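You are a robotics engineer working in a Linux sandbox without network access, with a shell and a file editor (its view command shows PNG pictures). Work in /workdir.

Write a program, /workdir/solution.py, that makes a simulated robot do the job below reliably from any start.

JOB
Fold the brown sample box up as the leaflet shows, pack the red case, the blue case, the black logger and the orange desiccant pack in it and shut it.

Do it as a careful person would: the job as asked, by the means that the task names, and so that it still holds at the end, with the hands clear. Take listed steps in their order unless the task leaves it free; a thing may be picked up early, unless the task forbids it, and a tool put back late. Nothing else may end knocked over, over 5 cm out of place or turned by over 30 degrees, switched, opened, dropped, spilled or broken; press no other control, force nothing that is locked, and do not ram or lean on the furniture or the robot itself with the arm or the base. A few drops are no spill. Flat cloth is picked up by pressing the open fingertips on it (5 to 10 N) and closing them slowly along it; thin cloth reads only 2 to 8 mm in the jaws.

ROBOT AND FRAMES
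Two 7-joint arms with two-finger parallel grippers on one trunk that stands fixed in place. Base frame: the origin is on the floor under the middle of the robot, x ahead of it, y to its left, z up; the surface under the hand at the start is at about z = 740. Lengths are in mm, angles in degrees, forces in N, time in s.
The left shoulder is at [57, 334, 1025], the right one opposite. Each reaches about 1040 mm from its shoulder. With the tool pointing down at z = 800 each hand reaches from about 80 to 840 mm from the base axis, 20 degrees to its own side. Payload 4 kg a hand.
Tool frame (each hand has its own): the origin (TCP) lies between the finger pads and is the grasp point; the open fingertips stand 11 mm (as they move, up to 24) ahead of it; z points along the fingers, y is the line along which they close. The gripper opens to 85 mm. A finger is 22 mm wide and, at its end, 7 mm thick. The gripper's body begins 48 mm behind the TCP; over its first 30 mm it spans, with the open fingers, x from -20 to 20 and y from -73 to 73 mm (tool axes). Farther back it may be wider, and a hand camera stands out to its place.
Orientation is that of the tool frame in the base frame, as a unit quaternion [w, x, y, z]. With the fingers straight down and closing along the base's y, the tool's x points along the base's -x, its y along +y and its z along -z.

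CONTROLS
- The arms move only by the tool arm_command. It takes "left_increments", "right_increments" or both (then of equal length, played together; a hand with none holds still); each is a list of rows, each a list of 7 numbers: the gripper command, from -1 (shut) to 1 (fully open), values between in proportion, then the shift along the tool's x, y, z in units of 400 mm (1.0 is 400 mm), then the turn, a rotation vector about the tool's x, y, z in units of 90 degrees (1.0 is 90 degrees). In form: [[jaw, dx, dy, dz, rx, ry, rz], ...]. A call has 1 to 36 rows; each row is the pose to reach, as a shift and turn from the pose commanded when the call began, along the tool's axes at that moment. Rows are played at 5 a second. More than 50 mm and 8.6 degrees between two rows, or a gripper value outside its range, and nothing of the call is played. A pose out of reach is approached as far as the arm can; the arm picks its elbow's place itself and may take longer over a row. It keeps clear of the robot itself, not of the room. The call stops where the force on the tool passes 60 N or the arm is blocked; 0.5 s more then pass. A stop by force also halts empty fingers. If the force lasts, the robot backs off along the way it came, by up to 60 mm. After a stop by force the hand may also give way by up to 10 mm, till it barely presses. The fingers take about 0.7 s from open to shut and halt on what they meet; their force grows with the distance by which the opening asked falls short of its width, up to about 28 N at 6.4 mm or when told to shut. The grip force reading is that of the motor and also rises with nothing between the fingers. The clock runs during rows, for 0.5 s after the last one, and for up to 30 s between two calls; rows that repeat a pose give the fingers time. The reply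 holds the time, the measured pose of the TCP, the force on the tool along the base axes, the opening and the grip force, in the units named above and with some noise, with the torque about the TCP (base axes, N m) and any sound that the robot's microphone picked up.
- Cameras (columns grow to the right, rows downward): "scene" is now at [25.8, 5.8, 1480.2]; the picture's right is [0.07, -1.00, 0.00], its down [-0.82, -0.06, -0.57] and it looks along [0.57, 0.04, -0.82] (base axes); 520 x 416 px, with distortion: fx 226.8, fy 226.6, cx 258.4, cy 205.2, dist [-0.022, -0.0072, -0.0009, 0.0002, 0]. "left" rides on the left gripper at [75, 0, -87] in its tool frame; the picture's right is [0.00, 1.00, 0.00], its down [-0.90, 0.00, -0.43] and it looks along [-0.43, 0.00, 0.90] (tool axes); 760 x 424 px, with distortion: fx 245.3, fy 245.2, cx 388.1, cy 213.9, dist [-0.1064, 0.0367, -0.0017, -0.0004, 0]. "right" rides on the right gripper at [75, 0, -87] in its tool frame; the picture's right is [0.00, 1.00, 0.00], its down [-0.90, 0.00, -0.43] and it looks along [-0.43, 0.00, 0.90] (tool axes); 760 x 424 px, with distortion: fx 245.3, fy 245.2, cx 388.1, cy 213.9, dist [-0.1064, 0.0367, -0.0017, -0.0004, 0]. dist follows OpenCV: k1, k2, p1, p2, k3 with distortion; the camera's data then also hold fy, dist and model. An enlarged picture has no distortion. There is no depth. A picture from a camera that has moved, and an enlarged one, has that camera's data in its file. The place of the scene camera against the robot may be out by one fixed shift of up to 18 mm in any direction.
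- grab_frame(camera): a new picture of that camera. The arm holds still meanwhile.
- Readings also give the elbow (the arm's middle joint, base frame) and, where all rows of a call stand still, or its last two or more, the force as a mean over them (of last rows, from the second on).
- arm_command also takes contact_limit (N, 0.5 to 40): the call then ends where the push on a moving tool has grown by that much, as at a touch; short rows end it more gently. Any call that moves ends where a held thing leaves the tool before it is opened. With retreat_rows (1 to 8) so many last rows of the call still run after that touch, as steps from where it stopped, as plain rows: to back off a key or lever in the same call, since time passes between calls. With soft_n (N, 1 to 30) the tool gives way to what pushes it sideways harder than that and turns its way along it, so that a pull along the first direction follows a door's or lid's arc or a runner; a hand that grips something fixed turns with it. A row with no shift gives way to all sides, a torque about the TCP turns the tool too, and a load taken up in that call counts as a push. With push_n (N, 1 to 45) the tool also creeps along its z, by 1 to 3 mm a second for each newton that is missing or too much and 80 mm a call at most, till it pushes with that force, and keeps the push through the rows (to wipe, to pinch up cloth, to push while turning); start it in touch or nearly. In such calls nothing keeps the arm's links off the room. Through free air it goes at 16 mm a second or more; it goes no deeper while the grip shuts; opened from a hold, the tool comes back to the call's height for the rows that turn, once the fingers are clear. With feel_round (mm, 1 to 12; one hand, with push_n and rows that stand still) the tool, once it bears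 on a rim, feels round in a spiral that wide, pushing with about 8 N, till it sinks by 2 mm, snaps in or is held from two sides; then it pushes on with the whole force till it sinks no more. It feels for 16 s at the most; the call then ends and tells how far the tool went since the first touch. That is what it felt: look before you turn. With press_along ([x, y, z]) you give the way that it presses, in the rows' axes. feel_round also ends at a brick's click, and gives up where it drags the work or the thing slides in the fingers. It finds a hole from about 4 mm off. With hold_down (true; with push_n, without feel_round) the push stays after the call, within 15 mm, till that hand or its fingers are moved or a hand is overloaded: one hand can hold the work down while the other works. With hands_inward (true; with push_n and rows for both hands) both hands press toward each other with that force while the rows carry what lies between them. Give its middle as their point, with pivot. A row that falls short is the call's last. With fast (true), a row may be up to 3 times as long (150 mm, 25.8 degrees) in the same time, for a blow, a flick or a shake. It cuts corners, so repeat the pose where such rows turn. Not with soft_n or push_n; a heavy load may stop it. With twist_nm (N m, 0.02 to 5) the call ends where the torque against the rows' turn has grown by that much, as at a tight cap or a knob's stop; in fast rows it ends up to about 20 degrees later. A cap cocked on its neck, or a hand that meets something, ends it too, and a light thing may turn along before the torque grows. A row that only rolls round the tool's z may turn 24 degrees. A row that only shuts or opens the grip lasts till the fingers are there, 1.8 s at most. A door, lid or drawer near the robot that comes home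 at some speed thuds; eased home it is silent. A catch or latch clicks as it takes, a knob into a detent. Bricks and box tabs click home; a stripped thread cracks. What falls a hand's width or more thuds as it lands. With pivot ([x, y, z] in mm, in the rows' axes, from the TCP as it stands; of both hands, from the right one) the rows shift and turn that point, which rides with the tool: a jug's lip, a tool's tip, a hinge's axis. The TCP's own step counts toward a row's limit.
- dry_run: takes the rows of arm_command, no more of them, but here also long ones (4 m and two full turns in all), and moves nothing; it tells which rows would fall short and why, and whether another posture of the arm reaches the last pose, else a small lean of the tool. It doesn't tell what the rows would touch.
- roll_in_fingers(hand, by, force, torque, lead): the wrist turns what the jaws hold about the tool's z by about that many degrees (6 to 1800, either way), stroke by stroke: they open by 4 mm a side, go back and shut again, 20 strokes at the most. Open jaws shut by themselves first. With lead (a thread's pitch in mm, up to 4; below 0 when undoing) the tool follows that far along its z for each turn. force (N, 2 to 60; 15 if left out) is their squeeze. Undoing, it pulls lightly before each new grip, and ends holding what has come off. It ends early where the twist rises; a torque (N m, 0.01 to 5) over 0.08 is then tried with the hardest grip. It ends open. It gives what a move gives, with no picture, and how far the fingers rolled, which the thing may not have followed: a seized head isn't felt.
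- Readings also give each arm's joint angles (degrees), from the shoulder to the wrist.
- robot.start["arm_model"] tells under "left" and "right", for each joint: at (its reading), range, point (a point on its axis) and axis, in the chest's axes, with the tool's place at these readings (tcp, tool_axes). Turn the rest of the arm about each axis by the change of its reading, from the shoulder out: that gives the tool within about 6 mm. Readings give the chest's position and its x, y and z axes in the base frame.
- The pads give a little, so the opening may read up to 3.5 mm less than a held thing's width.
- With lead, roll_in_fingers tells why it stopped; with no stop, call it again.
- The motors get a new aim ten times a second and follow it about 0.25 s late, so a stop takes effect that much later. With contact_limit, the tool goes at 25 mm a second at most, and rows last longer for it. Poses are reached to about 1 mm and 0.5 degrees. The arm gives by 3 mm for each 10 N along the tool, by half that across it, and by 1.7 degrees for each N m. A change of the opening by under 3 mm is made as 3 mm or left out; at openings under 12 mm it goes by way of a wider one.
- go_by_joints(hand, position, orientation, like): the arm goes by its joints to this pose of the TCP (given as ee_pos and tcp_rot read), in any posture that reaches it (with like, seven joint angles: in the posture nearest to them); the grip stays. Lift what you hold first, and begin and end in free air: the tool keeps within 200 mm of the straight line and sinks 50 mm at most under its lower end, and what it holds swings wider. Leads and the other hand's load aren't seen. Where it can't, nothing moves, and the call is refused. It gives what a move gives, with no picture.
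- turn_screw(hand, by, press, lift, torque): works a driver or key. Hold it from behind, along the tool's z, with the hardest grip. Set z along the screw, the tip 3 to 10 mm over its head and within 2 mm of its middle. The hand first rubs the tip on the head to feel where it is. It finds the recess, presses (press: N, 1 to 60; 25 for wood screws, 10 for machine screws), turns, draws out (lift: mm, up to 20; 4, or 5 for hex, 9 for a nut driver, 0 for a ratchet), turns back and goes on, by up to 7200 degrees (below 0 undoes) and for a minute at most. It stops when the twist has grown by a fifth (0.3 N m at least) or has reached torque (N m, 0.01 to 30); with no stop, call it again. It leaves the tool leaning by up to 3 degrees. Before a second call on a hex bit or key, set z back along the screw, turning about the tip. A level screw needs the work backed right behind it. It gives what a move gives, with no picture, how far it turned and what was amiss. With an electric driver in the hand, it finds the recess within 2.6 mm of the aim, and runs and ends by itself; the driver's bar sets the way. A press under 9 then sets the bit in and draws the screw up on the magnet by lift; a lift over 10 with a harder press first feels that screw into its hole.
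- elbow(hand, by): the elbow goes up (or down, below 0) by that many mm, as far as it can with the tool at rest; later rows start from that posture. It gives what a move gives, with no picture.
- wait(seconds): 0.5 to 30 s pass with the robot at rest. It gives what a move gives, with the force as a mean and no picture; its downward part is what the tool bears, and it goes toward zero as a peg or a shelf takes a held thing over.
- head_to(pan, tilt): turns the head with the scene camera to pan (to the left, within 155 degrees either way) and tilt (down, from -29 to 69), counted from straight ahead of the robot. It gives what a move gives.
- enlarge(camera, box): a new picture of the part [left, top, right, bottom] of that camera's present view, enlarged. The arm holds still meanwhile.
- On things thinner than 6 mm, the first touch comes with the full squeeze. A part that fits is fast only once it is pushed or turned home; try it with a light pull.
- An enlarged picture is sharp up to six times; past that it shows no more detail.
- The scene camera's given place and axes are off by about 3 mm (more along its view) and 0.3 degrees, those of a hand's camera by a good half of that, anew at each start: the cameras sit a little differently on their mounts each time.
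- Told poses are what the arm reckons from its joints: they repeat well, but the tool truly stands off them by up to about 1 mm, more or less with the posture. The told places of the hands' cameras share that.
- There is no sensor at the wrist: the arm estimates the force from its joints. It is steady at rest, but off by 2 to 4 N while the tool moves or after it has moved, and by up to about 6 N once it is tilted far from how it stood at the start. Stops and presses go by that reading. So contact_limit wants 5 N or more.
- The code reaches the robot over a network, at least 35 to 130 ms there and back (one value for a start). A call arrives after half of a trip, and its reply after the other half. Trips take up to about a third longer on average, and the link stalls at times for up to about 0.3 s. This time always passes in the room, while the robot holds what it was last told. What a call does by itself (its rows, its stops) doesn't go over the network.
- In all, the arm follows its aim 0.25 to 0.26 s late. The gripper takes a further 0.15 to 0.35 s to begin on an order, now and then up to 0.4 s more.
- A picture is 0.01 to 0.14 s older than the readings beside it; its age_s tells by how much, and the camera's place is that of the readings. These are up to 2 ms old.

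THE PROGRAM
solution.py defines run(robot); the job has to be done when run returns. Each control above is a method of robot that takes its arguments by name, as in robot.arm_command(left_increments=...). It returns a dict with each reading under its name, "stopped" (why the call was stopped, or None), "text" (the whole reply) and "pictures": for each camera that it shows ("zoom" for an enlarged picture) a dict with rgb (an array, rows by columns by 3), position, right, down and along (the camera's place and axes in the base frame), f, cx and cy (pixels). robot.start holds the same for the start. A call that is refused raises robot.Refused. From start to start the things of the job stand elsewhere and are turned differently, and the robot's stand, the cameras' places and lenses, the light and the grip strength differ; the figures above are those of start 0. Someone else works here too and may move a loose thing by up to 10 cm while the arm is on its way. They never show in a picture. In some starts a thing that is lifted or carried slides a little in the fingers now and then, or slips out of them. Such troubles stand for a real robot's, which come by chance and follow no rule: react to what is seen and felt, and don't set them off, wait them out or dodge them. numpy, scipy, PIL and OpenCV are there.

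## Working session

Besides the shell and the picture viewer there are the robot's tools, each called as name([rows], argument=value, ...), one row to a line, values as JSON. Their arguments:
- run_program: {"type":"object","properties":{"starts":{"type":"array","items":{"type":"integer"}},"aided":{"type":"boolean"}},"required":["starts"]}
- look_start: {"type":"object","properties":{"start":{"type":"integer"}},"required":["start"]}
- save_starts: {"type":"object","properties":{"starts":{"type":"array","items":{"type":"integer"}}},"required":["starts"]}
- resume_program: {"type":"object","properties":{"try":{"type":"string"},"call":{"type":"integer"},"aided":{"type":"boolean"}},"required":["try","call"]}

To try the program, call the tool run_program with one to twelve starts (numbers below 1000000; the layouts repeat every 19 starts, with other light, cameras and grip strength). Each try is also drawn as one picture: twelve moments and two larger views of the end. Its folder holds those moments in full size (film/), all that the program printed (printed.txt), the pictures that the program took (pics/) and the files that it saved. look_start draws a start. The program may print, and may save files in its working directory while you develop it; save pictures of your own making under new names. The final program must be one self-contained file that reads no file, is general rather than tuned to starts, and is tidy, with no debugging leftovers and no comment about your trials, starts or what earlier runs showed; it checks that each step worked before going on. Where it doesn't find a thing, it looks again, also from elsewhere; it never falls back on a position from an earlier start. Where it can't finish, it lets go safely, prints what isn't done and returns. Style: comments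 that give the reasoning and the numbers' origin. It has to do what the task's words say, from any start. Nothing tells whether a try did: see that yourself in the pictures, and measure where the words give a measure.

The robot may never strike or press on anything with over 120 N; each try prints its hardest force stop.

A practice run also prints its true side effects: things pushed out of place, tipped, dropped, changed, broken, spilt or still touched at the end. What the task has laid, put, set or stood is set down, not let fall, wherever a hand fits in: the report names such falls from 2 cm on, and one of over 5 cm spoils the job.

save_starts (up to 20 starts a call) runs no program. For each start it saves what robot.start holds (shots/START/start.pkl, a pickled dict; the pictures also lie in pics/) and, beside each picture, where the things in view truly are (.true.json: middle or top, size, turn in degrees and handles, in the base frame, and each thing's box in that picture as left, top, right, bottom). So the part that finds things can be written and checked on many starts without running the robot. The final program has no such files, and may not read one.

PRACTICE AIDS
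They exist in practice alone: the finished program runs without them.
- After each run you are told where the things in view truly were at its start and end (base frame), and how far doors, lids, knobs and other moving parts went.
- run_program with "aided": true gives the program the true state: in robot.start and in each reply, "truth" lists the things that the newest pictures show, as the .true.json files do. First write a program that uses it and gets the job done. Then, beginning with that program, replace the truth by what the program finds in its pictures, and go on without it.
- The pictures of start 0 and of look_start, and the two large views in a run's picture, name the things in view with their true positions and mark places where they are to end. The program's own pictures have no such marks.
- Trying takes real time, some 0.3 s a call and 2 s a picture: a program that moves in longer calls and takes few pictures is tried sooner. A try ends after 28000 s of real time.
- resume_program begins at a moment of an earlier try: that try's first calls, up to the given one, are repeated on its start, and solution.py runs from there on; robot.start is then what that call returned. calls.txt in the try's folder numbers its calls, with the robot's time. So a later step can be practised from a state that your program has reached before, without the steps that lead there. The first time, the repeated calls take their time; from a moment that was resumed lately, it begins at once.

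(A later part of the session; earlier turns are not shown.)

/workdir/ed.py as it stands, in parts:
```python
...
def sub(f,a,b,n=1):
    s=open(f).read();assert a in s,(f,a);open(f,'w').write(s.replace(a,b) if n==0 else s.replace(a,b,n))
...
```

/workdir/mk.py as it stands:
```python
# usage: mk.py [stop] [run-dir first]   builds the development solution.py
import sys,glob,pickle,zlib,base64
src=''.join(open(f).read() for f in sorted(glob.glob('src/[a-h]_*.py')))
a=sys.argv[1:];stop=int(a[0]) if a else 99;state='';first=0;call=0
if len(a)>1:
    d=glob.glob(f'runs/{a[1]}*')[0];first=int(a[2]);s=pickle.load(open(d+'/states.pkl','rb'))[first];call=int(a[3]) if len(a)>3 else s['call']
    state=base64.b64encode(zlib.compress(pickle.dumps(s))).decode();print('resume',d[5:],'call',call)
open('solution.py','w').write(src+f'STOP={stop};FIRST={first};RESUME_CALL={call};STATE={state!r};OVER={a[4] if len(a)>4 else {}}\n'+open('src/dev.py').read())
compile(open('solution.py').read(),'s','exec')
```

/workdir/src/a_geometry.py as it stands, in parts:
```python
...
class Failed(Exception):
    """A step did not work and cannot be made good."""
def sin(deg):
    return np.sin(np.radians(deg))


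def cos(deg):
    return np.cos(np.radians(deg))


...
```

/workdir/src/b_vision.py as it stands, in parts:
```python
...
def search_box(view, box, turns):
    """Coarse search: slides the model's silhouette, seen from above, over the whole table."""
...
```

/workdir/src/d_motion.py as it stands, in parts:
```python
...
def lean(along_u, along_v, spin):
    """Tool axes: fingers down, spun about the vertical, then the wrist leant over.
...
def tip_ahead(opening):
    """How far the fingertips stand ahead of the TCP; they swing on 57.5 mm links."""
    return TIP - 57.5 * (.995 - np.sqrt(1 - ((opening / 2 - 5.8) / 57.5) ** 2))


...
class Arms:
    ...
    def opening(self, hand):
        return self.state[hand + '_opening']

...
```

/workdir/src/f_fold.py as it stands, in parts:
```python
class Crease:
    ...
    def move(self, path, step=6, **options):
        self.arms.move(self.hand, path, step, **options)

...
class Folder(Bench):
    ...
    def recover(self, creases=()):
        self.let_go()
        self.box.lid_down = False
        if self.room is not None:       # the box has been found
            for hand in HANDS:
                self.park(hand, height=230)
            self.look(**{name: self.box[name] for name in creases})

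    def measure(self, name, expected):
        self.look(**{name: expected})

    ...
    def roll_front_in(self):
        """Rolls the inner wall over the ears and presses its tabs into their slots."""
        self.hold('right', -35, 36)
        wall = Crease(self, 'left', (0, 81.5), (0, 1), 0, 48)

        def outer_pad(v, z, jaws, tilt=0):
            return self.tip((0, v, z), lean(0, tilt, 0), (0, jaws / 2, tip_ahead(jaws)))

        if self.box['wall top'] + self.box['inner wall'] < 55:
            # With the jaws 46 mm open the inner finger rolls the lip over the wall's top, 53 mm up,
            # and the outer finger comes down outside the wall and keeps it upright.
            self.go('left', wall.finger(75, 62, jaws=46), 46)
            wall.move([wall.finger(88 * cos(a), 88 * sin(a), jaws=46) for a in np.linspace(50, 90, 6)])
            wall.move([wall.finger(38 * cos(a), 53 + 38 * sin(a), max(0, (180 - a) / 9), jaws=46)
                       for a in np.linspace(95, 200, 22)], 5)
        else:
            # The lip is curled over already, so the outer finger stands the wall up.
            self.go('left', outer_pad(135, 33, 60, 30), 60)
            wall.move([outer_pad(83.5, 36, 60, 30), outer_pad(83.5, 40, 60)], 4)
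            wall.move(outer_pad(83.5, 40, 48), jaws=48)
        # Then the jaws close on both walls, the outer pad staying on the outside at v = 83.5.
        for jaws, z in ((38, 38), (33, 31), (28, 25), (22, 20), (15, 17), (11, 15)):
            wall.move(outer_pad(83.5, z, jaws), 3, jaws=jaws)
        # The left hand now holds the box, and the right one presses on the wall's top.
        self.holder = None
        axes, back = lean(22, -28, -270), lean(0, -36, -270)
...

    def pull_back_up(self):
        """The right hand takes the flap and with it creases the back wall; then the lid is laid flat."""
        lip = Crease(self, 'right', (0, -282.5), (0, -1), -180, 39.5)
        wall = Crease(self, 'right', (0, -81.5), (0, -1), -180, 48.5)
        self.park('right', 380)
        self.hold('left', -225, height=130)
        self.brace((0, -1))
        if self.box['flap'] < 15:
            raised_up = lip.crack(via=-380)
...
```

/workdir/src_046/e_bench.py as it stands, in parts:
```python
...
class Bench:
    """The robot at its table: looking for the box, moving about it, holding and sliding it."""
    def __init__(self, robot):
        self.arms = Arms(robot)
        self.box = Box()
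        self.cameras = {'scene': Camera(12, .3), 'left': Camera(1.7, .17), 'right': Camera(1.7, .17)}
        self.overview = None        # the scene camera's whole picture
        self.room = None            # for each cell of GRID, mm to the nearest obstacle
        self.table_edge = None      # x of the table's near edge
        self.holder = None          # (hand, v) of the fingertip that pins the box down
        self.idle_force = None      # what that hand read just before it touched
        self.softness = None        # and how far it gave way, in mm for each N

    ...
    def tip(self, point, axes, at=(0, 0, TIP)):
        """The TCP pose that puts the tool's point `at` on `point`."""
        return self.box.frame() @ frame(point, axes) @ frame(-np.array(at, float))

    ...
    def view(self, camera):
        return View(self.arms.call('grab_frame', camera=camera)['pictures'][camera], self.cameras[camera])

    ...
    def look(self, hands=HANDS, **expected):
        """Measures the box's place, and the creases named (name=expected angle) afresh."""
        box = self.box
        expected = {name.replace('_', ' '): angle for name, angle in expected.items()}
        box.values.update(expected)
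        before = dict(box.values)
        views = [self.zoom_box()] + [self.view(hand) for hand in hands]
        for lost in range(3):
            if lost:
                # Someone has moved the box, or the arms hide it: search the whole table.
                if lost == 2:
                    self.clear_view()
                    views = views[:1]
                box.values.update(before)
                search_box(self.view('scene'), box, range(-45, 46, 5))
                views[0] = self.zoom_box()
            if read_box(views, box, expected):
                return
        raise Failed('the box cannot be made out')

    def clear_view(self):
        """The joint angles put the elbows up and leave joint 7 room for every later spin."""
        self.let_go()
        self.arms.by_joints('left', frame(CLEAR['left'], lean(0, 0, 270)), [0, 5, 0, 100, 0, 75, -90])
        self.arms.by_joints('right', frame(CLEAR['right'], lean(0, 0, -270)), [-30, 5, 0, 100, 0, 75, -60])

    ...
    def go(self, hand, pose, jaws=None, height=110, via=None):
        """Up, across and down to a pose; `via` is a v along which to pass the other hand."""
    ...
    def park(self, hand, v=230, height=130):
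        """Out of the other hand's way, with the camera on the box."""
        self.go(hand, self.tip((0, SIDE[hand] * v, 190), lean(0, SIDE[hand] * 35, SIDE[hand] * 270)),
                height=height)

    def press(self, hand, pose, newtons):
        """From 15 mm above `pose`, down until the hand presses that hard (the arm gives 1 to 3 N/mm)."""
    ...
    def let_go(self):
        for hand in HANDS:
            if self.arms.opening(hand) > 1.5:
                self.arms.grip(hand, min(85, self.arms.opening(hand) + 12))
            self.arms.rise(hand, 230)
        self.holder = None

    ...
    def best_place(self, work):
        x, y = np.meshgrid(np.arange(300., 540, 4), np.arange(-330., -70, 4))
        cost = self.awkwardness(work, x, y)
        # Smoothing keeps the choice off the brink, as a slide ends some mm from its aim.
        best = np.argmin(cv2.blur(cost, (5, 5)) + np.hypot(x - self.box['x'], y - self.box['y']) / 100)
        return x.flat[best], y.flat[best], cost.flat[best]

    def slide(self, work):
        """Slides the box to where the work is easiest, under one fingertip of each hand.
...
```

```bash
cd /workdir; ls runs | tail -8; cat lg.sh sh3.py; d=$(ls -d runs/054*|head -1); cut -c1-220 $d/log.txt | head -70
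```

```text
047_start5
048_start5
049_start5
050_start5
051_start5
052_start9
053_start9
054_start9
#!/bin/bash
# lg.sh run-prefix [pattern]
r=$(ls -d runs/$1* | tail -1); grep -E "${2:-=====|LOOK|FAILED|!|FIND|edge|DONE}" $r/log.txt | sed -E 's/\[ +/[/g; s/ +/ /g' | cut -c1-${3:-230}
import sys,glob
from PIL import Image
d=glob.glob(f'runs/{sys.argv[1]}*')[0]+'/pics/'
fs=sorted(glob.glob(d+'*.png'))
sel=[fs[int(i)] for i in sys.argv[2:]];print([f.split('/')[-1] for f in sel])
n=len(sel);c=2 if n<=4 else 3;w=1500//c;h=int(w*.62)
W=Image.new('RGB',(1500,h*((n+c-1)//c)))
for i,k in enumerate(sel):
    im=Image.open(k);im.thumbnail((w,h));W.paste(im,(i%c*w,i//c*h))
W.save('v/a.png')
216 let_go:847<let_go:1529 L[ 1.  77.  21.6] e[ 0.1 -0.4  0.9] F[1.4 0.  0.4] w26 | fbe=85 ffe=90 fs=88 fw=88 iw=112 nbe=85 nfe=90 ns=88 wt=38
217 let_go:848<let_go:1529 L[  0.9  79.  201. ] e[ 0.1  1.7 -5. ] F[ 0.1 -0.3 -1.1] w25 | fbe=84 ffe=86 fs=86 fw=52 iw=71 nbe=85 nfe=86 ns=88 wt=24
218 let_go:848<let_go:1529 R[ 64.9  77.8 210.9] e[-1.1 -0.6  0.4] F[ 0.4 -0.8 -0.7] w0 | fbe=84 ffe=86 fs=86 fw=52 iw=71 nbe=85 nfe=86 ns=88 wt=24
220 go:789<park:796 L[  0.6 231.2 184.2] e[ 0.7  1.4 -6. ] F[0.6 0.6 2.4] w25 | fbe=84 ffe=86 fs=86 fw=52 iw=71 nbe=85 nfe=86 ns=88 wt=24
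221 settle:626<go:792 L[ -0.7 230.4 190.3] e[-0.6  0.5  0.2] F[ 1.  -0.7  1.5] w25 | fbe=84 ffe=86 fs=86 fw=52 iw=71 nbe=85 nfe=86 ns=88 wt=24
222 go:789<park:796 R[   0.  -230.8  190.4] e[-0.  -0.8  0.4] F[-0.6 -0.7 -0.3] w0 | fbe=84 ffe=86 fw=52 iw=71 nbe=85 wt=24
227 LOOK recover:1067<run:1689 1.4s at [ 399.4 -192.    22.6] ERR[-0.6 -1.  -0.4] n348 r0.58 fw=54/52 wt=4/24* iw=92/71* ns=85 nfe=84 nbe=84/85 fs=87 ffe=84/86 fbe=90/84
===== 10 roll the inner wall in and lock it call 227 t 423.4
228 go:789<hold:826 R[ -0.3 -35.6  69.9] e[-0.3 -0.6 -0.1] F[-1.3  0.1 -0.6] w0 | fbe=84 ffe=86 fs=86 fw=52 iw=71 nbe=85 nfe=86 ns=88 wt=24
230 LOOK hold:827<roll_front_in:1156 0.3s at [ 398.7 -191.7   22.6] ERR[-1.3 -0.7 -0.4] n207 r0.50 fw=54/52 wt=4/24* iw=92/71* ns=87/88 nfe=84/86 nbe=84/85 fs=87/86 ffe=84/86 fbe=89/84
231 press:801<hold:829 R[  0.2 -35.8  14.8] e[ 0.2 -0.9 -0.2] F[-0.2 -0.7 -0.2] w0 | fbe=84 ffe=86 fs=86 fw=52 iw=71 nbe=85 nfe=86 ns=88
232 press:805<hold:829 R[  0.1 -35.5   8.8] e[ 0.  -0.7 12.7] F[-6.5 -1.5 30.2] w0 | fbe=84 ffe=86 fs=86 fw=52 iw=71 nbe=85 nfe=86 ns=88
234 LOOK hold:831<roll_front_in:1156 0.3s at [ 398.7 -191.8   22.7] ERR[-1.3 -0.8 -0.3] n211 r0.45 fw=54/52 wt=4/24* iw=91/71* ns=87/88 nfe=84/86 nbe=84/85 fs=86/86 ffe=84/86 fbe=89/84
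236 go:789<roll_front_in:1171 L[ -1.6 106.1  45. ] e[-1.5 -0.3  1.3] F[ 2.3 -0.4  0.3] w60 hF[-6. -1. 30.] | fbe=84 ffe=86 fs=86 fw=52 iw=73 nbe=85 nfe=86 ns=88 wt=25
237 settle:626<go:792 L[ -0.1 106.8  43.8] e[0.1 0.3 0.1] F[ 2.2 -0.4  0.2] w60 hF[-6. -1. 30.] | fbe=84 ffe=86 fs=86 fw=52 iw=75 nbe=85 nfe=86 ns=88 wt=25
238 roll_front_in:1172<until:1049 L[ 0.6 54.5 35. ] e[0.6 1.2 0.1] F[0.8 1.2 1.1] w60 hF[-6. -1. 30.] | fbe=84 ffe=89 fs=85 fw=88 iw=71 nbe=85 nfe=89 ns=87 wt=25
239 roll_front_in:1173<until:1049 L[-0.5 60.7 37.5] e[-0.4  1.1  0.2] F[1.1 1.2 0.6] w49 hF[-6. -1. 30.] | fbe=84 ffe=89 fs=85 fw=88 iw=80 nbe=85 nfe=89 ns=87 wt=19
240 roll_front_in:1176<until:1049 L[-0.7 65.4 37.5] e[-0.5  0.8  0.7] F[-0.   1.5  3. ] w47 hF[-6. -1. 30.] | fbe=84 ffe=89 fs=85 fw=84 iw=98 nbe=85 nfe=89 ns=87 wt=6
241 roll_front_in:1176<until:1049 L[-0.5 66.9 37.2] e[-0.4 -0.2  6.9] F[ 0.4  1.9 11.7] w47 hF[-5. -1. 30.] | fbe=84 ffe=88 fs=85 fw=82 iw=99 nbe=85 nfe=89 ns=87 wt=6
242 roll_front_in:1176<until:1049 L[-0.6 68.6 36.6] e[-0.5 -1.  11.9] F[-0.   4.6 19.7] w47 hF[-5. -1. 30.] | fbe=84 ffe=88 fs=85 fw=80 iw=99 nbe=85 nfe=88 ns=87 wt=8
243 roll_front_in:1176<until:1049 L[-0.6 70.3 30.9] e[-0.5 -2.2 10.8] F[-0.   3.  16.3] w46 hF[-5. -1. 30.] | fbe=84 ffe=88 fs=86 fw=78 iw=105 nbe=85 nfe=88 ns=87 wt=12
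244 roll_front_in:1176<until:1049 L[-0.8 70.2 29.8] e[-0.7 -5.5 12.5] F[ 0.5 -2.4 17. ] w46 hF[-5. -1. 30.] | fbe=84 ffe=88 fs=86 fw=78 iw=106 nbe=85 nfe=88 ns=87 wt=12
245 roll_front_in:1176<until:1049 L[-0.7 70.3 28.5] e[-0.6 -7.2 13.2] F[ 1.1 -6.1 17.1] w45 hF[-5. -1. 30.] | fbe=84 ffe=88 fs=87 fw=78 iw=108 nbe=85 nfe=88 ns=87 wt=12
246 roll_front_in:1180<until:1049 R[65.5 76.9 74.9] e[ 0.5 -1.  -0. ] F[-0.3 -1.2 -0.8] w0 | bw=-2 fbe=84 ffe=89 fs=89 fw=80 iw=113 nbe=85 nfe=89 ns=89 wt=12
248 LOOK roll_front_in:1182<until:1049 0.7s at [ 400.6 -192.3   23. ] ERR[ 0.7 -2.5 -0. ] n106 r0.71 fw=71/80* wt=5/12* iw=81/113* ns=87/89 nfe=83/89 nbe=84/85 fs=91/89 ffe=83/89 fbe=89/84
249 press:801<roll_front_in:1183 R[64.2 78.  67. ] e[-0.8 -0.  -0. ] F[-0.4 -0.5 -0.3] w0 | bw=-2 fbe=84 ffe=89 fs=89 fw=80 iw=114 nbe=85 nfe=89 ns=89 wt=12
250 press:805<roll_front_in:1183 R[64.4 77.2 49.4] e[-0.5 -0.8  5.1] F[-5.3 -0.5 10.9] w0 | bw=-2 fbe=84 ffe=89 fs=90 fw=80 iw=115 nbe=85 nfe=89 ns=90 wt=12
251 press:805<roll_front_in:1183 R[65.1 77.2 47.9] e[ 0.3 -0.9 15.5] F[-9.  -1.7 32.6] w0 | bw=-2 fbe=84 ffe=89 fs=90 fw=82 iw=120 nbe=85 nfe=89 ns=90 wt=8
252 press:805<roll_front_in:1183 R[65.3 77.7 47.6] e[ 0.5 -0.6 17.6] F[-9.6 -1.6 36.3] w0 | bw=-2 fbe=84 ffe=89 fs=90 fw=83 iw=122 nbe=85 nfe=89 ns=90 wt=7
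253 roll_front_in:1184<until:1049 R[65.3 77.2 75.3] e[ 0.3 -0.7  0.4] F[-1.   0.7 -1.3] w0 | fbe=84 ffe=89 fs=90 fw=84 iw=125 nbe=85 nfe=89 ns=90 wt=5
254 roll_front_in:1185<until:1049 L[-1.1 75.7 18.1] e[-1.  -2.   3.1] F[2.3 0.3 4.3] w40 | fbe=84 ffe=89 fs=90 fw=84 iw=126 nbe=85 nfe=89 ns=90 wt=5
255 roll_front_in:1186<until:1049 L[-1.  79.9 72.6] e[-0.6  1.9 -2.4] F[-1.6  1.6 -7.3] w36 | fbe=84 ffe=89 fs=90 fw=86 iw=129 nbe=85 nfe=89 ns=90 wt=5
256 go:783<park:796 R[ 65.   77.1 110.7] e[-0.1 -0.9  0.3] F[-1.1  1.1  0.1] w0 | fbe=84 ffe=90 fs=90 fw=88 iw=122 nbe=85 nfe=90 ns=90 wt=25
257 go:789<park:796 R[  -0.1 -230.6  190.5] e[-0.1 -0.6  0.5] F[-0.9  0.1 -1. ] w0 | ffe=90 fs=90 fw=88 iw=122 nbe=85 nfe=90 ns=90 wt=26
258 go:783<park:796 L[  1.1  78.4 106.7] e[1.1 0.5 0.7] F[ 0.3  0.4 -1.8] w30 | ffe=90 fs=90 fw=88 iw=122 nfe=90 ns=90 wt=26
   MOVED 259 black logger [737.0, 109.0, 754.0] -107.0 -> [737.0, 115.0, 755.0] -118.0 0
   ! 259 ['stopped in row 24 (left hand): the held thing left the tool; the commanded pose is now the measured one']
   MOVED 260 red case [601.0, 157.0, 755.0] -106.0 -> [596.0, 162.0, 755.0] -115.0 0
   MOVED 260 blue case [669.0, 133.0, 755.0] -113.0 -> [660.0, 144.0, 755.0] -128.0 0
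   MOVED 260 black logger [737.0, 115.0, 755.0] -118.0 -> [737.0, 119.0, 754.0] -120.0 0
260 go:789<park:796 L[  0.  230.2 190.5] e[0.1 0.2 0.5] F[ 1.7 -0.5 -0.2] w29 | fbe=84 ffe=86 fs=86 fw=51 iw=75 nfe=87 ns=90 wt=20
266 let_go:847<let_go:1529 L[-218.2 -113.1  190.3] e[-0.1  0.2  0.3] F[ 1.2  0.2 -0.9] w41 | fbe=84 ffe=86 fs=86 fw=51 iw=75 nfe=87 ns=90 wt=20
267 let_go:848<let_go:1529 L[-217.6 -112.9  210.2] e[ 0.5  0.3 -0.1] F[0.4 0.  0.7] w41 | fbe=84 ffe=86 fs=86 fw=51 iw=75 nfe=87 ns=90 wt=20
268 let_go:848<let_go:1529 R[ 146.8 -394.8  210.4] e[0.2 0.2 0.1] F[-0.7 -0.  -0.7] w0 | fbe=84 ffe=86 fs=86 fw=51 iw=75 nfe=87 ns=90 wt=20
272 LOOK roll_front_in:1189<until:1049 1.5s at [552.4   2.3 -29.4] ERR[ 123.4  155.3 -164.4] n49 r1.41 fw=93/51* wt=92/20* iw=88/75* ns=87/90 nfe=83/87 nbe=84/85 fs=89/86 ffe=82/86 fbe=89/84
PRINT 272 folding the front wall: the box cannot be made out
273 let_go:847<let_go:1529 L[-298.8  219.   286. ] e[ 0.2 -0.1  0. ] F[ 1.3 -1.   1.2] w53 | fw=51 iw=75 nfe=87 ns=90 wt=20
274 go:789<park:796 L[ -0.4 229.7 189.1] e[-0.4 -0.3 -0.9] F[ 2.3 -0.9  1.5] w53 | 
275 go:789<park:796 R[  -1.  -230.3  188.6] e[-1.  -0.2 -1.4] F[ 0.1  0.8 -0.6] w0 | ffe=86 fs=86 fw=51 iw=75 nbe=85 nfe=87 ns=90 wt=20
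276 settle:626<go:792 R[   0.2 -230.3  189.8] e[ 0.2 -0.2 -0.2] F[ 0.3  0.5 -0.4] w0 | ffe=86 fs=86 fw=51 iw=75 nbe=85 nfe=87 ns=90 wt=20
282 let_go:847<let_go:1529 L[-18.4 229.5 189.4] e[-0.  -0.3 -0.6] F[ 3.3 -0.9  2.6] w65 | ffe=86 fs=86 fw=51 iw=75 nbe=85 nfe=87 ns=90 wt=20
283 let_go:848<let_go:1529 L[-18.4 230.6 209.6] e[ 0.   0.8 -0.7] F[ 1.6 -0.8 -0.6] w65 | fbe=84 ffe=86 fs=86 fw=51 iw=75 nbe=85 nfe=87 ns=90 wt=20
284 let_go:848<let_go:1529 R[   4.  -230.1  211.2] e[ 0.4 -0.2  0.9] F[-0.4  1.   0.2] w0 | ffe=86 fw=51 iw=75 nbe=85 nfe=87 ns=90 wt=20
288 LOOK recover:1067<until:1052 1.2s at [555.1  -1.3 -31.5] ERR[ 126.1  151.7 -166.5] n56 r1.46 fw=92/51* wt=92/20* iw=88/75* ns=87/90 nfe=83/87 nbe=84/85 fs=87/86 ffe=81/86 fbe=89/84
PRINT 288 Could not roll the inner wall in and lock it: the box cannot be made out.
289 let_go:847<let_go:1529 L[-310.6  209.9  286.3] e[ 0.5  0.1 -0.2] F[ 1.  -0.7 -0.2] w77 | fw=51 iw=75 nfe=87 ns=90 wt=20
   ! 290 ['left hand out of reach, approached as far as the arm can: row 9 (row 9: joint 6 at its end (1 is at the shoulder); short by 10.0 mm and 1.0 degrees)']
290 go:789<park:796 L[ -9.5 228.2 212. ] e[0. 0. 0.] F[ 0.4 -1.3  1.4] w77 | 
PRINT 290 Could not roll the inner wall in and lock it: the left hand was stopped: out of reach.
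290 DONE at [555.1  -1.3 -31.5] ERR[ 126.1  151.7 -166.5] n56 r1.46 fw=92/51* wt=92/20* iw=88/75* ns=87/90 nfe=83/87 nbe=84/85 fs=87/86 ffe=81/86 fbe=89/84
FAILED gave up
PRINT 290 FAILED 10 roll the inner wall in and lock it gave up 290
```

```bash
cd /workdir; d=$(ls -d runs/045_start9*|head -1); awk '/===== 9 /,/===== 11 /' $d/log.txt | cut -c1-230
```

```text
===== 9 raise the front wall call 176 t 322.6
177 brace:792<pull_front_up:1072 R[  0.3 -34.8   8.8] e[ 2.1  0.2 10.9] F[-1.8 -3.9 27.7] w0 | fbe=85 ffe=86 fs=82 nbe=86 nfe=86 ns=84
178 go:733<crack:924 L[-57.7 109.8  89.5] e[ 0.3 -0.5  0.3] F[-0.2  0.3  1. ] w0 hF[-2. -4. 28.] | fbe=85 ffe=86 fs=82 nbe=86 nfe=86 ns=84
180 go:739<crack:924 L[  0.2 180.3  14.9] e[ 0.1 -0.4  0.5] F[ 2.  -0.5  1.2] w22 hF[-2. -4. 28.] | fbe=85 ffe=86 fs=82 nbe=86 nfe=86 ns=84
181 crack:926<pull_front_up:1076 L[  0.1 179.9   3.7] e[-0.   0.1  3.3] F[0.7 1.8 7.1] w22 hF[-2. -4. 27.] | fbe=85 ffe=86 fs=82 nbe=86 nfe=86 ns=84
182 crack:930<pull_front_up:1076 L[  0.5 172.2   3.9] e[0.4 2.4 2.5] F[1.2 5.  4.2] w22 hF[-2. -4. 27.] | fbe=85 ffe=86 fs=82 nbe=86 nfe=86 ns=84
183 crack:930<pull_front_up:1076 L[  0.5 171.4   3.7] e[0.5 5.7 1.9] F[-0.1 10.5  3.2] w23 hF[-2. -4. 27.] | fbe=85 ffe=86 fs=82 nbe=86 nfe=86 ns=84
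184 crack:930<pull_front_up:1076 L[  0.6 171.1   3.7] e[0.5 7.2 1.4] F[-0.8 13.7  4.4] w24 hF[-2. -4. 27.] | fbe=85 ffe=86 fs=82 nbe=86 nfe=86 ns=84
185 crack:940<pull_front_up:1076 L[  1.4 146.3  44.7] e[1.3 5.3 5.6] F[-1.5 11.  13.1] w23 hF[-2. -6. 27.] | fbe=85 ffe=86 fs=82 iw=50 nbe=85 nfe=86 ns=84 wt=11
187 crack:945<pull_front_up:1076 L[  0.1 186.4  57.9] e[-0.  -0.2  0.9] F[ 0.3 -0.4  1.2] w22 hF[-2. -6. 28.] | fbe=85 ffe=86 fs=82 iw=27 nbe=85 nfe=86 ns=84 wt=2
190 LOOK measure:1010<pull_front_up:1077 0.5s at [ 418.1 -192.4   -0.9] ERR[ 0.1 -0.4  0.1] n246 r0.38 iw=28/27 ns=85/84 nfe=84/86 nbe=84/85 fs=84/82 ffe=84/86 fbe=90/85
191 pull_front_up:1081<until:995 L[  0.4 177.7  21.3] e[0.2 0.1 0.8] F[ 0.7 -1.9  1.9] w40 hF[-2. -6. 28.] | fbe=85 ffe=86 fs=82 iw=27 nbe=85 nfe=86 ns=84 wt=2
192 pull_front_up:1082<until:995 L[  0.  147.4  21.3] e[-0.1 -0.2  0.8] F[1.8 2.6 1.1] w40 hF[-2. -5. 28.] | fbe=85 ffe=86 fs=82 iw=32 nbe=85 nfe=86 ns=84 wt=4
193 pull_front_up:1083<until:995 L[ -0.2 146.1  21.9] e[-0.3 -1.3  1.3] F[ 1.7 -2.3  1.7] w3 hF[-2. -5. 28.] | fbe=85 ffe=86 fs=82 fw=5 iw=46 nbe=85 nfe=86 ns=84 wt=8
194 pull_front_up:1086<until:995 L[ 0.2 83.1 78.6] e[0.3 1.5 0.1] F[ 1.   4.5 -8.1] w3 hF[-2. -3. 30.] | bw=2 fbe=85 ffe=89 fs=82 fw=89 iw=2 nbe=85 nfe=90 ns=84 wt=-2
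196 pull_front_up:1088<until:995 L[  0.2 116.7  69.8] e[-0.  -1.5  0.7] F[ 3.6 -5.1 -6.9] w3 hF[-2. -3. 29.] | fbe=85 ffe=86 fs=82 fw=62 iw=3 nbe=85 nfe=86 ns=84
197 pull_front_up:1089<until:995 L[  0.2 118.   69.9] e[ 0.2 -0.2  0.8] F[ 4.  -0.2  0.2] w30 hF[-1. -3. 27.] | fbe=85 ffe=86 fs=82 fw=53 iw=6 nbe=85 nfe=86 ns=84
198 pull_front_up:1090<until:995 L[  0.2 171.6 121.5] e[0.3 0.2 1.4] F[ 2.  -0.4  0.7] w30 hF[-1. -3. 27.] | fbe=85 ffe=86 fs=82 fw=50 iw=8 nbe=85 nfe=86 ns=84 wt=2
201 LOOK pull_front_up:1091<until:995 0.6s at [ 418.3 -191.2   -0.9] ERR[ 0.3 -1.2  0.1] n260 r0.42 fw=49/50 iw=11/8 ns=85/84 nfe=84/86 nbe=84/85 fs=84/82 ffe=84/86 fbe=90/85
201 DONE at [ 418.3 -191.2   -0.9] ERR[ 0.3 -1.2  0.1] n260 r0.42 fw=49/50 iw=11/8 ns=85/84 nfe=84/86 nbe=84/85 fs=84/82 ffe=84/86 fbe=90/85
===== 10 roll the inner wall in and lock it call 201 t 381.1
202 go:733<roll_front_in:1104 L[ -0.4 170.5 121.7] e[-0.   0.2  0.2] F[ 2.1 -0.6  0.8] w30 hF[-1. -3. 27.] | fbe=85 ffe=86 fs=82 fw=50 iw=8 nbe=85 nfe=86 ns=84 wt=2
203 go:739<roll_front_in:1104 L[  0.  186.   55.4] e[0.1 0.4 0.9] F[ 1.   0.  -0.5] w46 hF[-1. -3. 27.] | fbe=85 ffe=86 fs=82 fw=50 iw=8 nbe=85 nfe=86 ns=84 wt=2
204 roll_front_in:1105<until:995 L[ -0.5 110.9  81.3] e[-0.5  0.3  0.8] F[0.9 0.5 0. ] w46 hF[-1. -3. 27.] | fbe=85 ffe=89 fs=82 fw=84 iw=16 nbe=85 nfe=89 ns=84 wt=5
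205 roll_front_in:1106<until:995 L[ 0.4 74.2 40.9] e[ 0.2 -1.4  3.2] F[0.7 1.  6.1] w46 hF[-1. -3. 27.] | fbe=85 ffe=92 fs=82 fw=91 iw=97 nbe=85 nfe=92 ns=84 wt=16
206 roll_front_in:1115<until:995 L[ 0.7 65.  39.1] e[0.5 0.5 2.3] F[0.1 3.5 5.2] w39 hF[-1. -3. 27.] | fbe=85 ffe=91 fs=82 fw=91 iw=101 nbe=85 nfe=92 ns=84 wt=13
207 roll_front_in:1115<until:995 L[ 0.6 67.5 36.7] e[0.5 0.5 6.4] F[-2.2  3.1 10.7] w33 hF[-1. -3. 27.] | fbe=85 ffe=91 fs=82 fw=91 iw=110 nbe=85 nfe=91 ns=84 wt=12
208 roll_front_in:1115<until:995 L[ 0.5 68.9 34.3] e[ 0.3 -0.6  9.6] F[-1.9  2.6 14. ] w30 hF[-1. -3. 27.] | fbe=85 ffe=91 fs=83 fw=91 iw=114 nbe=85 nfe=91 ns=84 wt=14
209 roll_front_in:1115<until:995 L[ 0.7 71.1 31.2] e[ 0.5 -1.2 11.1] F[-1.3  2.1 16.9] w26 hF[-1. -3. 27.] | fbe=85 ffe=90 fs=85 fw=90 iw=119 nbe=85 nfe=90 ns=85 wt=19
210 roll_front_in:1115<until:995 L[ 0.8 73.8 28.9] e[ 0.6 -2.1 11.6] F[-1.3  1.4 18.6] w21 hF[-1. -3. 27.] | fbe=85 ffe=90 fs=86 fw=90 iw=122 nbe=85 nfe=90 ns=86 wt=27
211 roll_front_in:1115<until:995 L[ 0.8 75.7 26.2] e[ 0.4 -2.2 10.9] F[ 0.  -1.9 14.4] w17 hF[-1. -3. 27.] | fbe=85 ffe=90 fs=87 fw=90 iw=126 nbe=85 nfe=90 ns=87 wt=34
212 roll_front_in:1119<until:995 R[65.6 77.6 75.5] e[ 0.4 -0.4  0.6] F[-1.2 -1.4 -1.2] w0 | fbe=85 ffe=90 fs=87 fw=90 iw=122 nbe=85 nfe=90 ns=87 wt=49
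214 LOOK roll_front_in:1121<until:995 0.5s at [ 418.4 -191.2   -0.9] ERR[-0.6 -1.2  0.1] n186 r0.31 fw=90/90 wt=53/49 iw=120/122 ns=85/87 nfe=85/90 nbe=84/85 fs=89/87 ffe=84/90* fbe=90/85
215 press:751<roll_front_in:1122 R[65.9 78.2 67.8] e[0.9 0.1 0.8] F[-0.6 -0.7  0.9] w0 | fbe=85 ffe=90 fs=88 fw=90 iw=122 nbe=85 nfe=90 ns=88 wt=50
216 press:755<roll_front_in:1122 R[66.1 78.8 55.2] e[ 1.1  0.5 10.8] F[-3.7 -2.2 18.7] w0 | fbe=85 ffe=90 fs=88 fw=90 iw=121 nbe=85 nfe=90 ns=88 wt=53
   ! 217 ['heard: click, click', 'stopped in row 3 (left hand): the held thing left the tool; the commanded pose is now the measured one']
   ! 218 ['stopped in row 1 (left hand): the held thing left the tool; the commanded pose is now the measured one']
219 press:755<roll_front_in:1122 R[67.  79.2 50.9] e[ 2.1  0.9 18.6] F[-4.3 -5.5 35.7] w0 | fbe=85 ffe=90 fs=90 fw=90 iw=87 nbe=85 nfe=90 ns=90 wt=94
220 press:755<roll_front_in:1122 R[67.1 79.3 50.7] e[ 2.2  0.9 20.4] F[-5.  -5.8 39.6] w0 | fbe=85 ffe=90 fs=90 fw=90 iw=86 nbe=85 nfe=90 ns=90 wt=95
221 roll_front_in:1123<until:995 R[65.2 78.8 74.4] e[ 0.2  0.8 -0.6] F[-1.4 -1.4 -1.5] w0 | fbe=85 ffe=90 fs=90 fw=89 iw=86 nbe=85 nfe=90 ns=90 wt=93
222 roll_front_in:1124<until:995 L[ 0.7 78.3 14.9] e[ 0.6  0.3 -0.1] F[-0.   0.6 -0.6] w30 | fbe=85 ffe=90 fs=90 fw=89 iw=86 nbe=85 nfe=90 ns=90 wt=93
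223 roll_front_in:1125<until:995 L[ 0.7 78.4 75.4] e[0.6 0.4 0.4] F[ 0.6  0.1 -0.1] w30 | fbe=85 ffe=90 fs=90 fw=89 iw=86 nbe=85 nfe=90 ns=90 wt=93
224 go:733<park:746 R[ 65.3  78.1 110.2] e[ 0.4  0.1 -0.3] F[-1.2 -0.4 -1. ] w0 | fbe=85 ffe=90 fs=90 fw=89 iw=86 nbe=85 nfe=90 ns=90 wt=93
225 go:739<park:746 R[  -0.4 -229.7  190. ] e[-0.4  0.3 -0.1] F[-0.6 -0.1 -1.3] w0 | fbe=85 ffe=90 fs=90 fw=89 iw=86 nbe=85 nfe=90 ns=90 wt=93
226 go:733<park:746 L[  0.4  77.8 106.2] e[ 0.3 -0.2  0.2] F[ 0.3 -0.5 -0.7] w30 | fbe=85 ffe=90 fs=90 fw=89 iw=86 nbe=85 nfe=90 ns=90 wt=93
228 go:739<park:746 L[  0.3 230.  190.2] e[ 0.3 -0.1  0.2] F[ 0.1 -1.4  0.3] w30 | ffe=90 fw=89 iw=86 nbe=85 wt=93
231 LOOK roll_front_in:1128<until:995 0.6s at [ 421.3 -192.6    0.2] ERR[ 0.3 -1.6 -0.8] n388 r0.48 fw=90/89 wt=92/93 iw=88/86 ns=91 nfe=85 nbe=84/85 fs=91 ffe=85/90 fbe=89
231 DONE at [ 421.3 -192.6    0.2] ERR[ 0.3 -1.6 -0.8] n388 r0.48 fw=90/89 wt=92/93 iw=88/86 ns=91 nfe=85 nbe=84/85 fs=91 ffe=85/90 fbe=89
===== 11 slide the tray into reach call 231 t 432.1
```

```bash
cd /workdir; cat ed.py; cp -r src src_054; cd src; python3 - <<'EOF'
import sys; sys.path.insert(0,'..')
from ed import *
s=open('f_fold.py').read()
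a=s.index("        else:\n            # The lip is curled over already")
b=s.index("    def pull_back_up(self):")
s=s[:a]+'''        else:
            # The lip is curled over already.  The jaws come down along the leaning wall, the inner
            # finger on to the lip, and stand the wall up between them.
            start = self.box['front wall']
            self.go('left', on_wall(start, 100, 38, 6), 38)
            wall.move([on_wall(start, 42, 38, 6), *(on_wall(a, 42, 38) for a in np.linspace(start, 90, 7))])
        try:
            for jaws, z in ((38, 38), (33, 31), (28, 25), (22, 20), (15, 17), (11, 15)):
                wall.move(on_wall(90, z, jaws), 3, jaws=jaws)
            if self.arms.opening('left') > 26:
                raise Failed('the inner wall does not go down')
            self.press_tabs_in()
        finally:
            # Unless its tabs are in, the wall springs open and would wedge itself between the jaws.
            wall.move([self.tip((0, 78, 15), lean(0, 0, 0))] * 4, jaws=85)
        self.park('left')
        self.look(front_wall=90, wall_top=92, inner_wall=88)

    def press_tabs_in(self):
        """While the left jaws squeeze both walls together, the right hand presses on their top."""
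        self.holder = None
        axes, back = lean(22, -28, -270), lean(0, -36, -270)
        self.arms.move('right', [self.tip((0, -35, 30), back), self.tip((0, -35, 80), back),
                                 self.tip((65, 0, 80), axes), self.tip((65, 78, 75), axes)])
        self.look(['right'], front_wall=90, wall_top=52, inner_wall=120)
        self.press('right', self.tip((65, 78, 52), axes), 38)       # the tabs click at 20 to 25 N
        self.arms.move('right', self.tip((65, 78, 75), axes), 5)
        self.park('right')

'''+s[b:]
old=s[s.index("        def outer_pad(v, z, jaws, tilt=0):"):s.index("        if self.box['wall top'] + self.box['inner wall'] < 55:")]
s=s.replace(old,'''        def on_wall(angle, radius, jaws, gap=0):
            """The outer pad flat on the wall's outside, its tip `radius` mm from the crease."""
            off = 2 + gap
            point = 0, 81.5 + radius * cos(angle) + off * sin(angle), radius * sin(angle) - off * cos(angle)
            return self.tip(point, lean(0, 90 - angle, 0), (0, jaws / 2, tip_ahead(jaws)))

''')
s=s.replace('''            self.look(**{name: self.box[name] for name in creases})
''','''            self.look(**{name: self.box[name] for name in creases})
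            if self.work and self.box['back wall'] + self.box['flap'] < 15:     # it can still be slid
                self.slide(self.work)
''')
open('f_fold.py','w').write(s)
s=open('e_bench.py').read()
s=s.replace("search_box(self.view('scene'), box, range(-45, 46, 5))\n                views[0]","search_box(self.view('scene'), box, range(-45 * lost ** 2, 45 * lost ** 2 + 1, 5))\n                views[0]")
s=s.replace('''            if self.arms.opening(hand) > 1.5:
''','''            if self.arms.opening(hand) > self.arms.jaws[hand] + 1.5:        # it holds something
''')
s=s.replace('''        self.holder = None          # (hand, v)''','''        self.work = None            # what the box was last slid into place for
        self.holder = None          # (hand, v)''')
s=s.replace('''        box = self.box
        x, y, least = self.best_place(work)''','''        box, self.work = self.box, work
        x, y, least = self.best_place(work)''')
open('e_bench.py','w').write(s)
EOF
cd ..; diff src_054/e_bench.py src/e_bench.py; sed -n '/def roll_front_in/,/def press_tabs_in/p' src/f_fold.py
```

```text
import os
os.chdir('/workdir/src')
def sub(f,a,b,n=1):
    s=open(f).read();assert a in s,(f,a);open(f,'w').write(s.replace(a,b) if n==0 else s.replace(a,b,n))
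def between(f,a,b,new):
    s=open(f).read();i=s.index(a);j=s.index(b,i) if b else len(s);open(f,'w').write(s[:i]+new+s[j:])
15a16
>         self.work = None            # what the box was last slid into place for
69c70
<                 search_box(self.view('scene'), box, range(-45, 46, 5))
---
>                 search_box(self.view('scene'), box, range(-45 * lost ** 2, 45 * lost ** 2 + 1, 5))
199c200
<             if self.arms.opening(hand) > 1.5:
---
>             if self.arms.opening(hand) > self.arms.jaws[hand] + 1.5:        # it holds something
241c242
<         box = self.box
---
>         box, self.work = self.box, work
    def roll_front_in(self):
        """Rolls the inner wall over the ears and presses its tabs into their slots."""
        self.hold('right', -35, 36)
        wall = Crease(self, 'left', (0, 81.5), (0, 1), 0, 48)

        def on_wall(angle, radius, jaws, gap=0):
            """The outer pad flat on the wall's outside, its tip `radius` mm from the crease."""
            off = 2 + gap
            point = 0, 81.5 + radius * cos(angle) + off * sin(angle), radius * sin(angle) - off * cos(angle)
            return self.tip(point, lean(0, 90 - angle, 0), (0, jaws / 2, tip_ahead(jaws)))

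        if self.box['wall top'] + self.box['inner wall'] < 55:
            # With the jaws 46 mm open the inner finger rolls the lip over the wall's top, 53 mm up,
            # and the outer finger comes down outside the wall and keeps it upright.
            self.go('left', wall.finger(75, 62, jaws=46), 46)
            wall.move([wall.finger(88 * cos(a), 88 * sin(a), jaws=46) for a in np.linspace(50, 90, 6)])
            wall.move([wall.finger(38 * cos(a), 53 + 38 * sin(a), max(0, (180 - a) / 9), jaws=46)
                       for a in np.linspace(95, 200, 22)], 5)
        else:
            # The lip is curled over already.  The jaws come down along the leaning wall, the inner
            # finger on to the lip, and stand the wall up between them.
            start = self.box['front wall']
            self.go('left', on_wall(start, 100, 38, 6), 38)
            wall.move([on_wall(start, 42, 38, 6), *(on_wall(a, 42, 38) for a in np.linspace(start, 90, 7))])
        try:
            for jaws, z in ((38, 38), (33, 31), (28, 25), (22, 20), (15, 17), (11, 15)):
                wall.move(on_wall(90, z, jaws), 3, jaws=jaws)
            if self.arms.opening('left') > 26:
                raise Failed('the inner wall does not go down')
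            self.press_tabs_in()
        finally:
            # Unless its tabs are in, the wall springs open and would wedge itself between the jaws.
            wall.move([self.tip((0, 78, 15), lean(0, 0, 0))] * 4, jaws=85)
        self.park('left')
        self.look(front_wall=90, wall_top=92, inner_wall=88)

    def press_tabs_in(self):
```

```bash
cd /workdir; python3 - <<'EOF'
from ed import *
sub('e_bench.py',"""                if lost == 2:
                    self.clear_view()
                    views = views[:1]
                box.values.update(before)
                search_box(self.view('scene'), box, range(-45 * lost ** 2, 45 * lost ** 2 + 1, 5))
""","""                if lost == 2:
                    self.clear_view()
                    views = views[:1]
                box.values.update(before)
                search_box(self.view('scene'), box, range(-45, 46, 5) if lost == 1 else range(-180, 180, 5))
""")
sub('f_fold.py',"""        try:
            for jaws, z in""","""        try:
            # Going down, the jaws close on both walls and bring the inner one upright.
            for jaws, z in""")
EOF
python3 mk.py 12 045_start9 10; cat >> solution.py <<'EOF'

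_press=Bench.press;HACK=[1]
def press(s,hand,pose,n):
    if n==38 and HACK[0]>0: HACK[0]-=1;n=8
    return _press(s,hand,pose,n)
Bench.press=press
EOF
```

```text
resume 045_start9 call 201
```

resume_program(try="045_start9", call=201, aided=true)

```text
start 9: the program ran to its end; ended at 508 s after 82 calls; force stops 0; side effects: none; picture: runs/055_start9/film.png
truly, at the start (base frame, mm): brown sample box middle [458.0, -215.0, 741.0], turned 169.0 degrees; red case middle [601.0, 157.0, 755.0], turned -106.0 degrees; brown sample box inside top [458.0, -217.0, 743.0], turned 169.0 degrees; blue case middle [669.0, 133.0, 755.0], turned -113.0 degrees; black logger middle [737.0, 109.0, 754.0], turned -107.0 degrees; orange desiccant pack middle [805.0, 85.0, 755.0], turned -111.0 degrees; manifold y valve middle [632.0, 379.0, 785.0], turned 90.0 degrees; manifold y valve middle [632.0, 451.0, 785.0], turned 90.0 degrees; brown sample box back wall middle [439.0, -319.0, 741.0], turned to -0.0 degrees (shut 90.0, open 0.0); manifold y valve middle [732.0, 379.0, 785.0], turned 90.0 degrees; brown sample box left back ear middle [552.0, -340.0, 741.0], turned to 0.0 degrees (shut 90.0, open 0.0); goods board middle [703.0, 121.0, 743.0], turned -109.0 degrees; brown sample box left side middle [572.0, -237.0, 741.0], turned to 0.0 degrees (shut 90.0, open 0.0); brown sample box right back ear middle [325.0, -297.0, 741.0], turned to 0.0 degrees (shut 90.0, open 0.0); brown sample box lid middle [420.0, -418.0, 741.0], turned to 0.0 degrees (shut 90.0, open 0.0); brown sample box right side middle [345.0, -194.0, 741.0], turned to 0.0 degrees (shut 90.0, open 0.0)
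truly, at the end (base frame, mm): brown sample box middle [415.0, -142.0, 742.0], turned 180.0 degrees; red case middle [601.0, 157.0, 755.0], turned -106.0 degrees; brown sample box inside top [415.0, -143.0, 743.0], turned 180.0 degrees; blue case middle [669.0, 133.0, 755.0], turned -113.0 degrees; black logger middle [737.0, 109.0, 754.0], turned -107.0 degrees; orange desiccant pack middle [805.0, 85.0, 755.0], turned -111.0 degrees; brown sample box wall top middle [415.0, -63.0, 789.0], turned to 92.6 degrees (shut 90.0, open 0.0); brown sample box inner wall middle [415.0, -67.0, 766.0], turned to 86.5 degrees (shut 90.0, open 0.0); brown sample box front wall middle [415.0, -60.0, 766.0], turned to 89.4 degrees (shut 90.0, open 0.0); brown sample box right front ear middle [353.0, -63.0, 766.0], turned to 89.6 degrees (shut 90.0, open 0.0); brown sample box lid flap middle [414.0, -444.0, 742.0], turned to 0.0 degrees (shut 90.0, open 0.0); brown sample box right side middle [323.0, -141.0, 766.0], turned to 89.7 degrees (shut 90.0, open 0.0); brown sample box left side middle [507.0, -142.0, 766.0], turned to 89.7 degrees (shut 90.0, open 0.0); brown sample box lid middle [414.0, -348.0, 741.0], turned to 0.0 degrees (shut 90.0, open 0.0); brown sample box right back ear middle [350.0, -222.0, 766.0], turned to 85.1 degrees (shut 90.0, open 0.0); brown sample box right lid wing middle [309.0, -351.0, 742.0], turned to 0.2 degrees (shut 90.0, open 0.0)
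truly, parts that move: brown sample box back wall turns from 90 (shut) to 0 (open) degrees: -0 at the start, -1.2 to 1.8 on the way, -0 at the end; brown sample box left back ear turns from 90 (shut) to 0 (open) degrees: 0 at the start, -27.9 to 144.3 on the way, 84.6 at the end; brown sample box left side turns from 90 (shut) to 0 (open) degrees: 0 at the start, 0 to 146.7 on the way, 89.7 at the end; brown sample box right back ear turns from 90 (shut) to 0 (open) degrees: 0 at the start, -57.4 to 144.9 on the way, 85.1 at the end; brown sample box lid turns from 90 (shut) to 0 (open) degrees: 0 at the start, -0.2 to 0 on the way, 0 at the end; brown sample box right side turns from 90 (shut) to 0 (open) degrees: 0 at the start, 0 to 154.3 on the way, 89.7 at the end; brown sample box front wall turns from 90 (shut) to 0 (open) degrees: -0 at the start, -0.2 to 90.7 on the way, 89.4 at the end; brown sample box left lid wing turns from 90 (shut) to 0 (open) degrees: 0 at the start, 0 to 0.1 on the way, 0.1 at the end
finished 283
```

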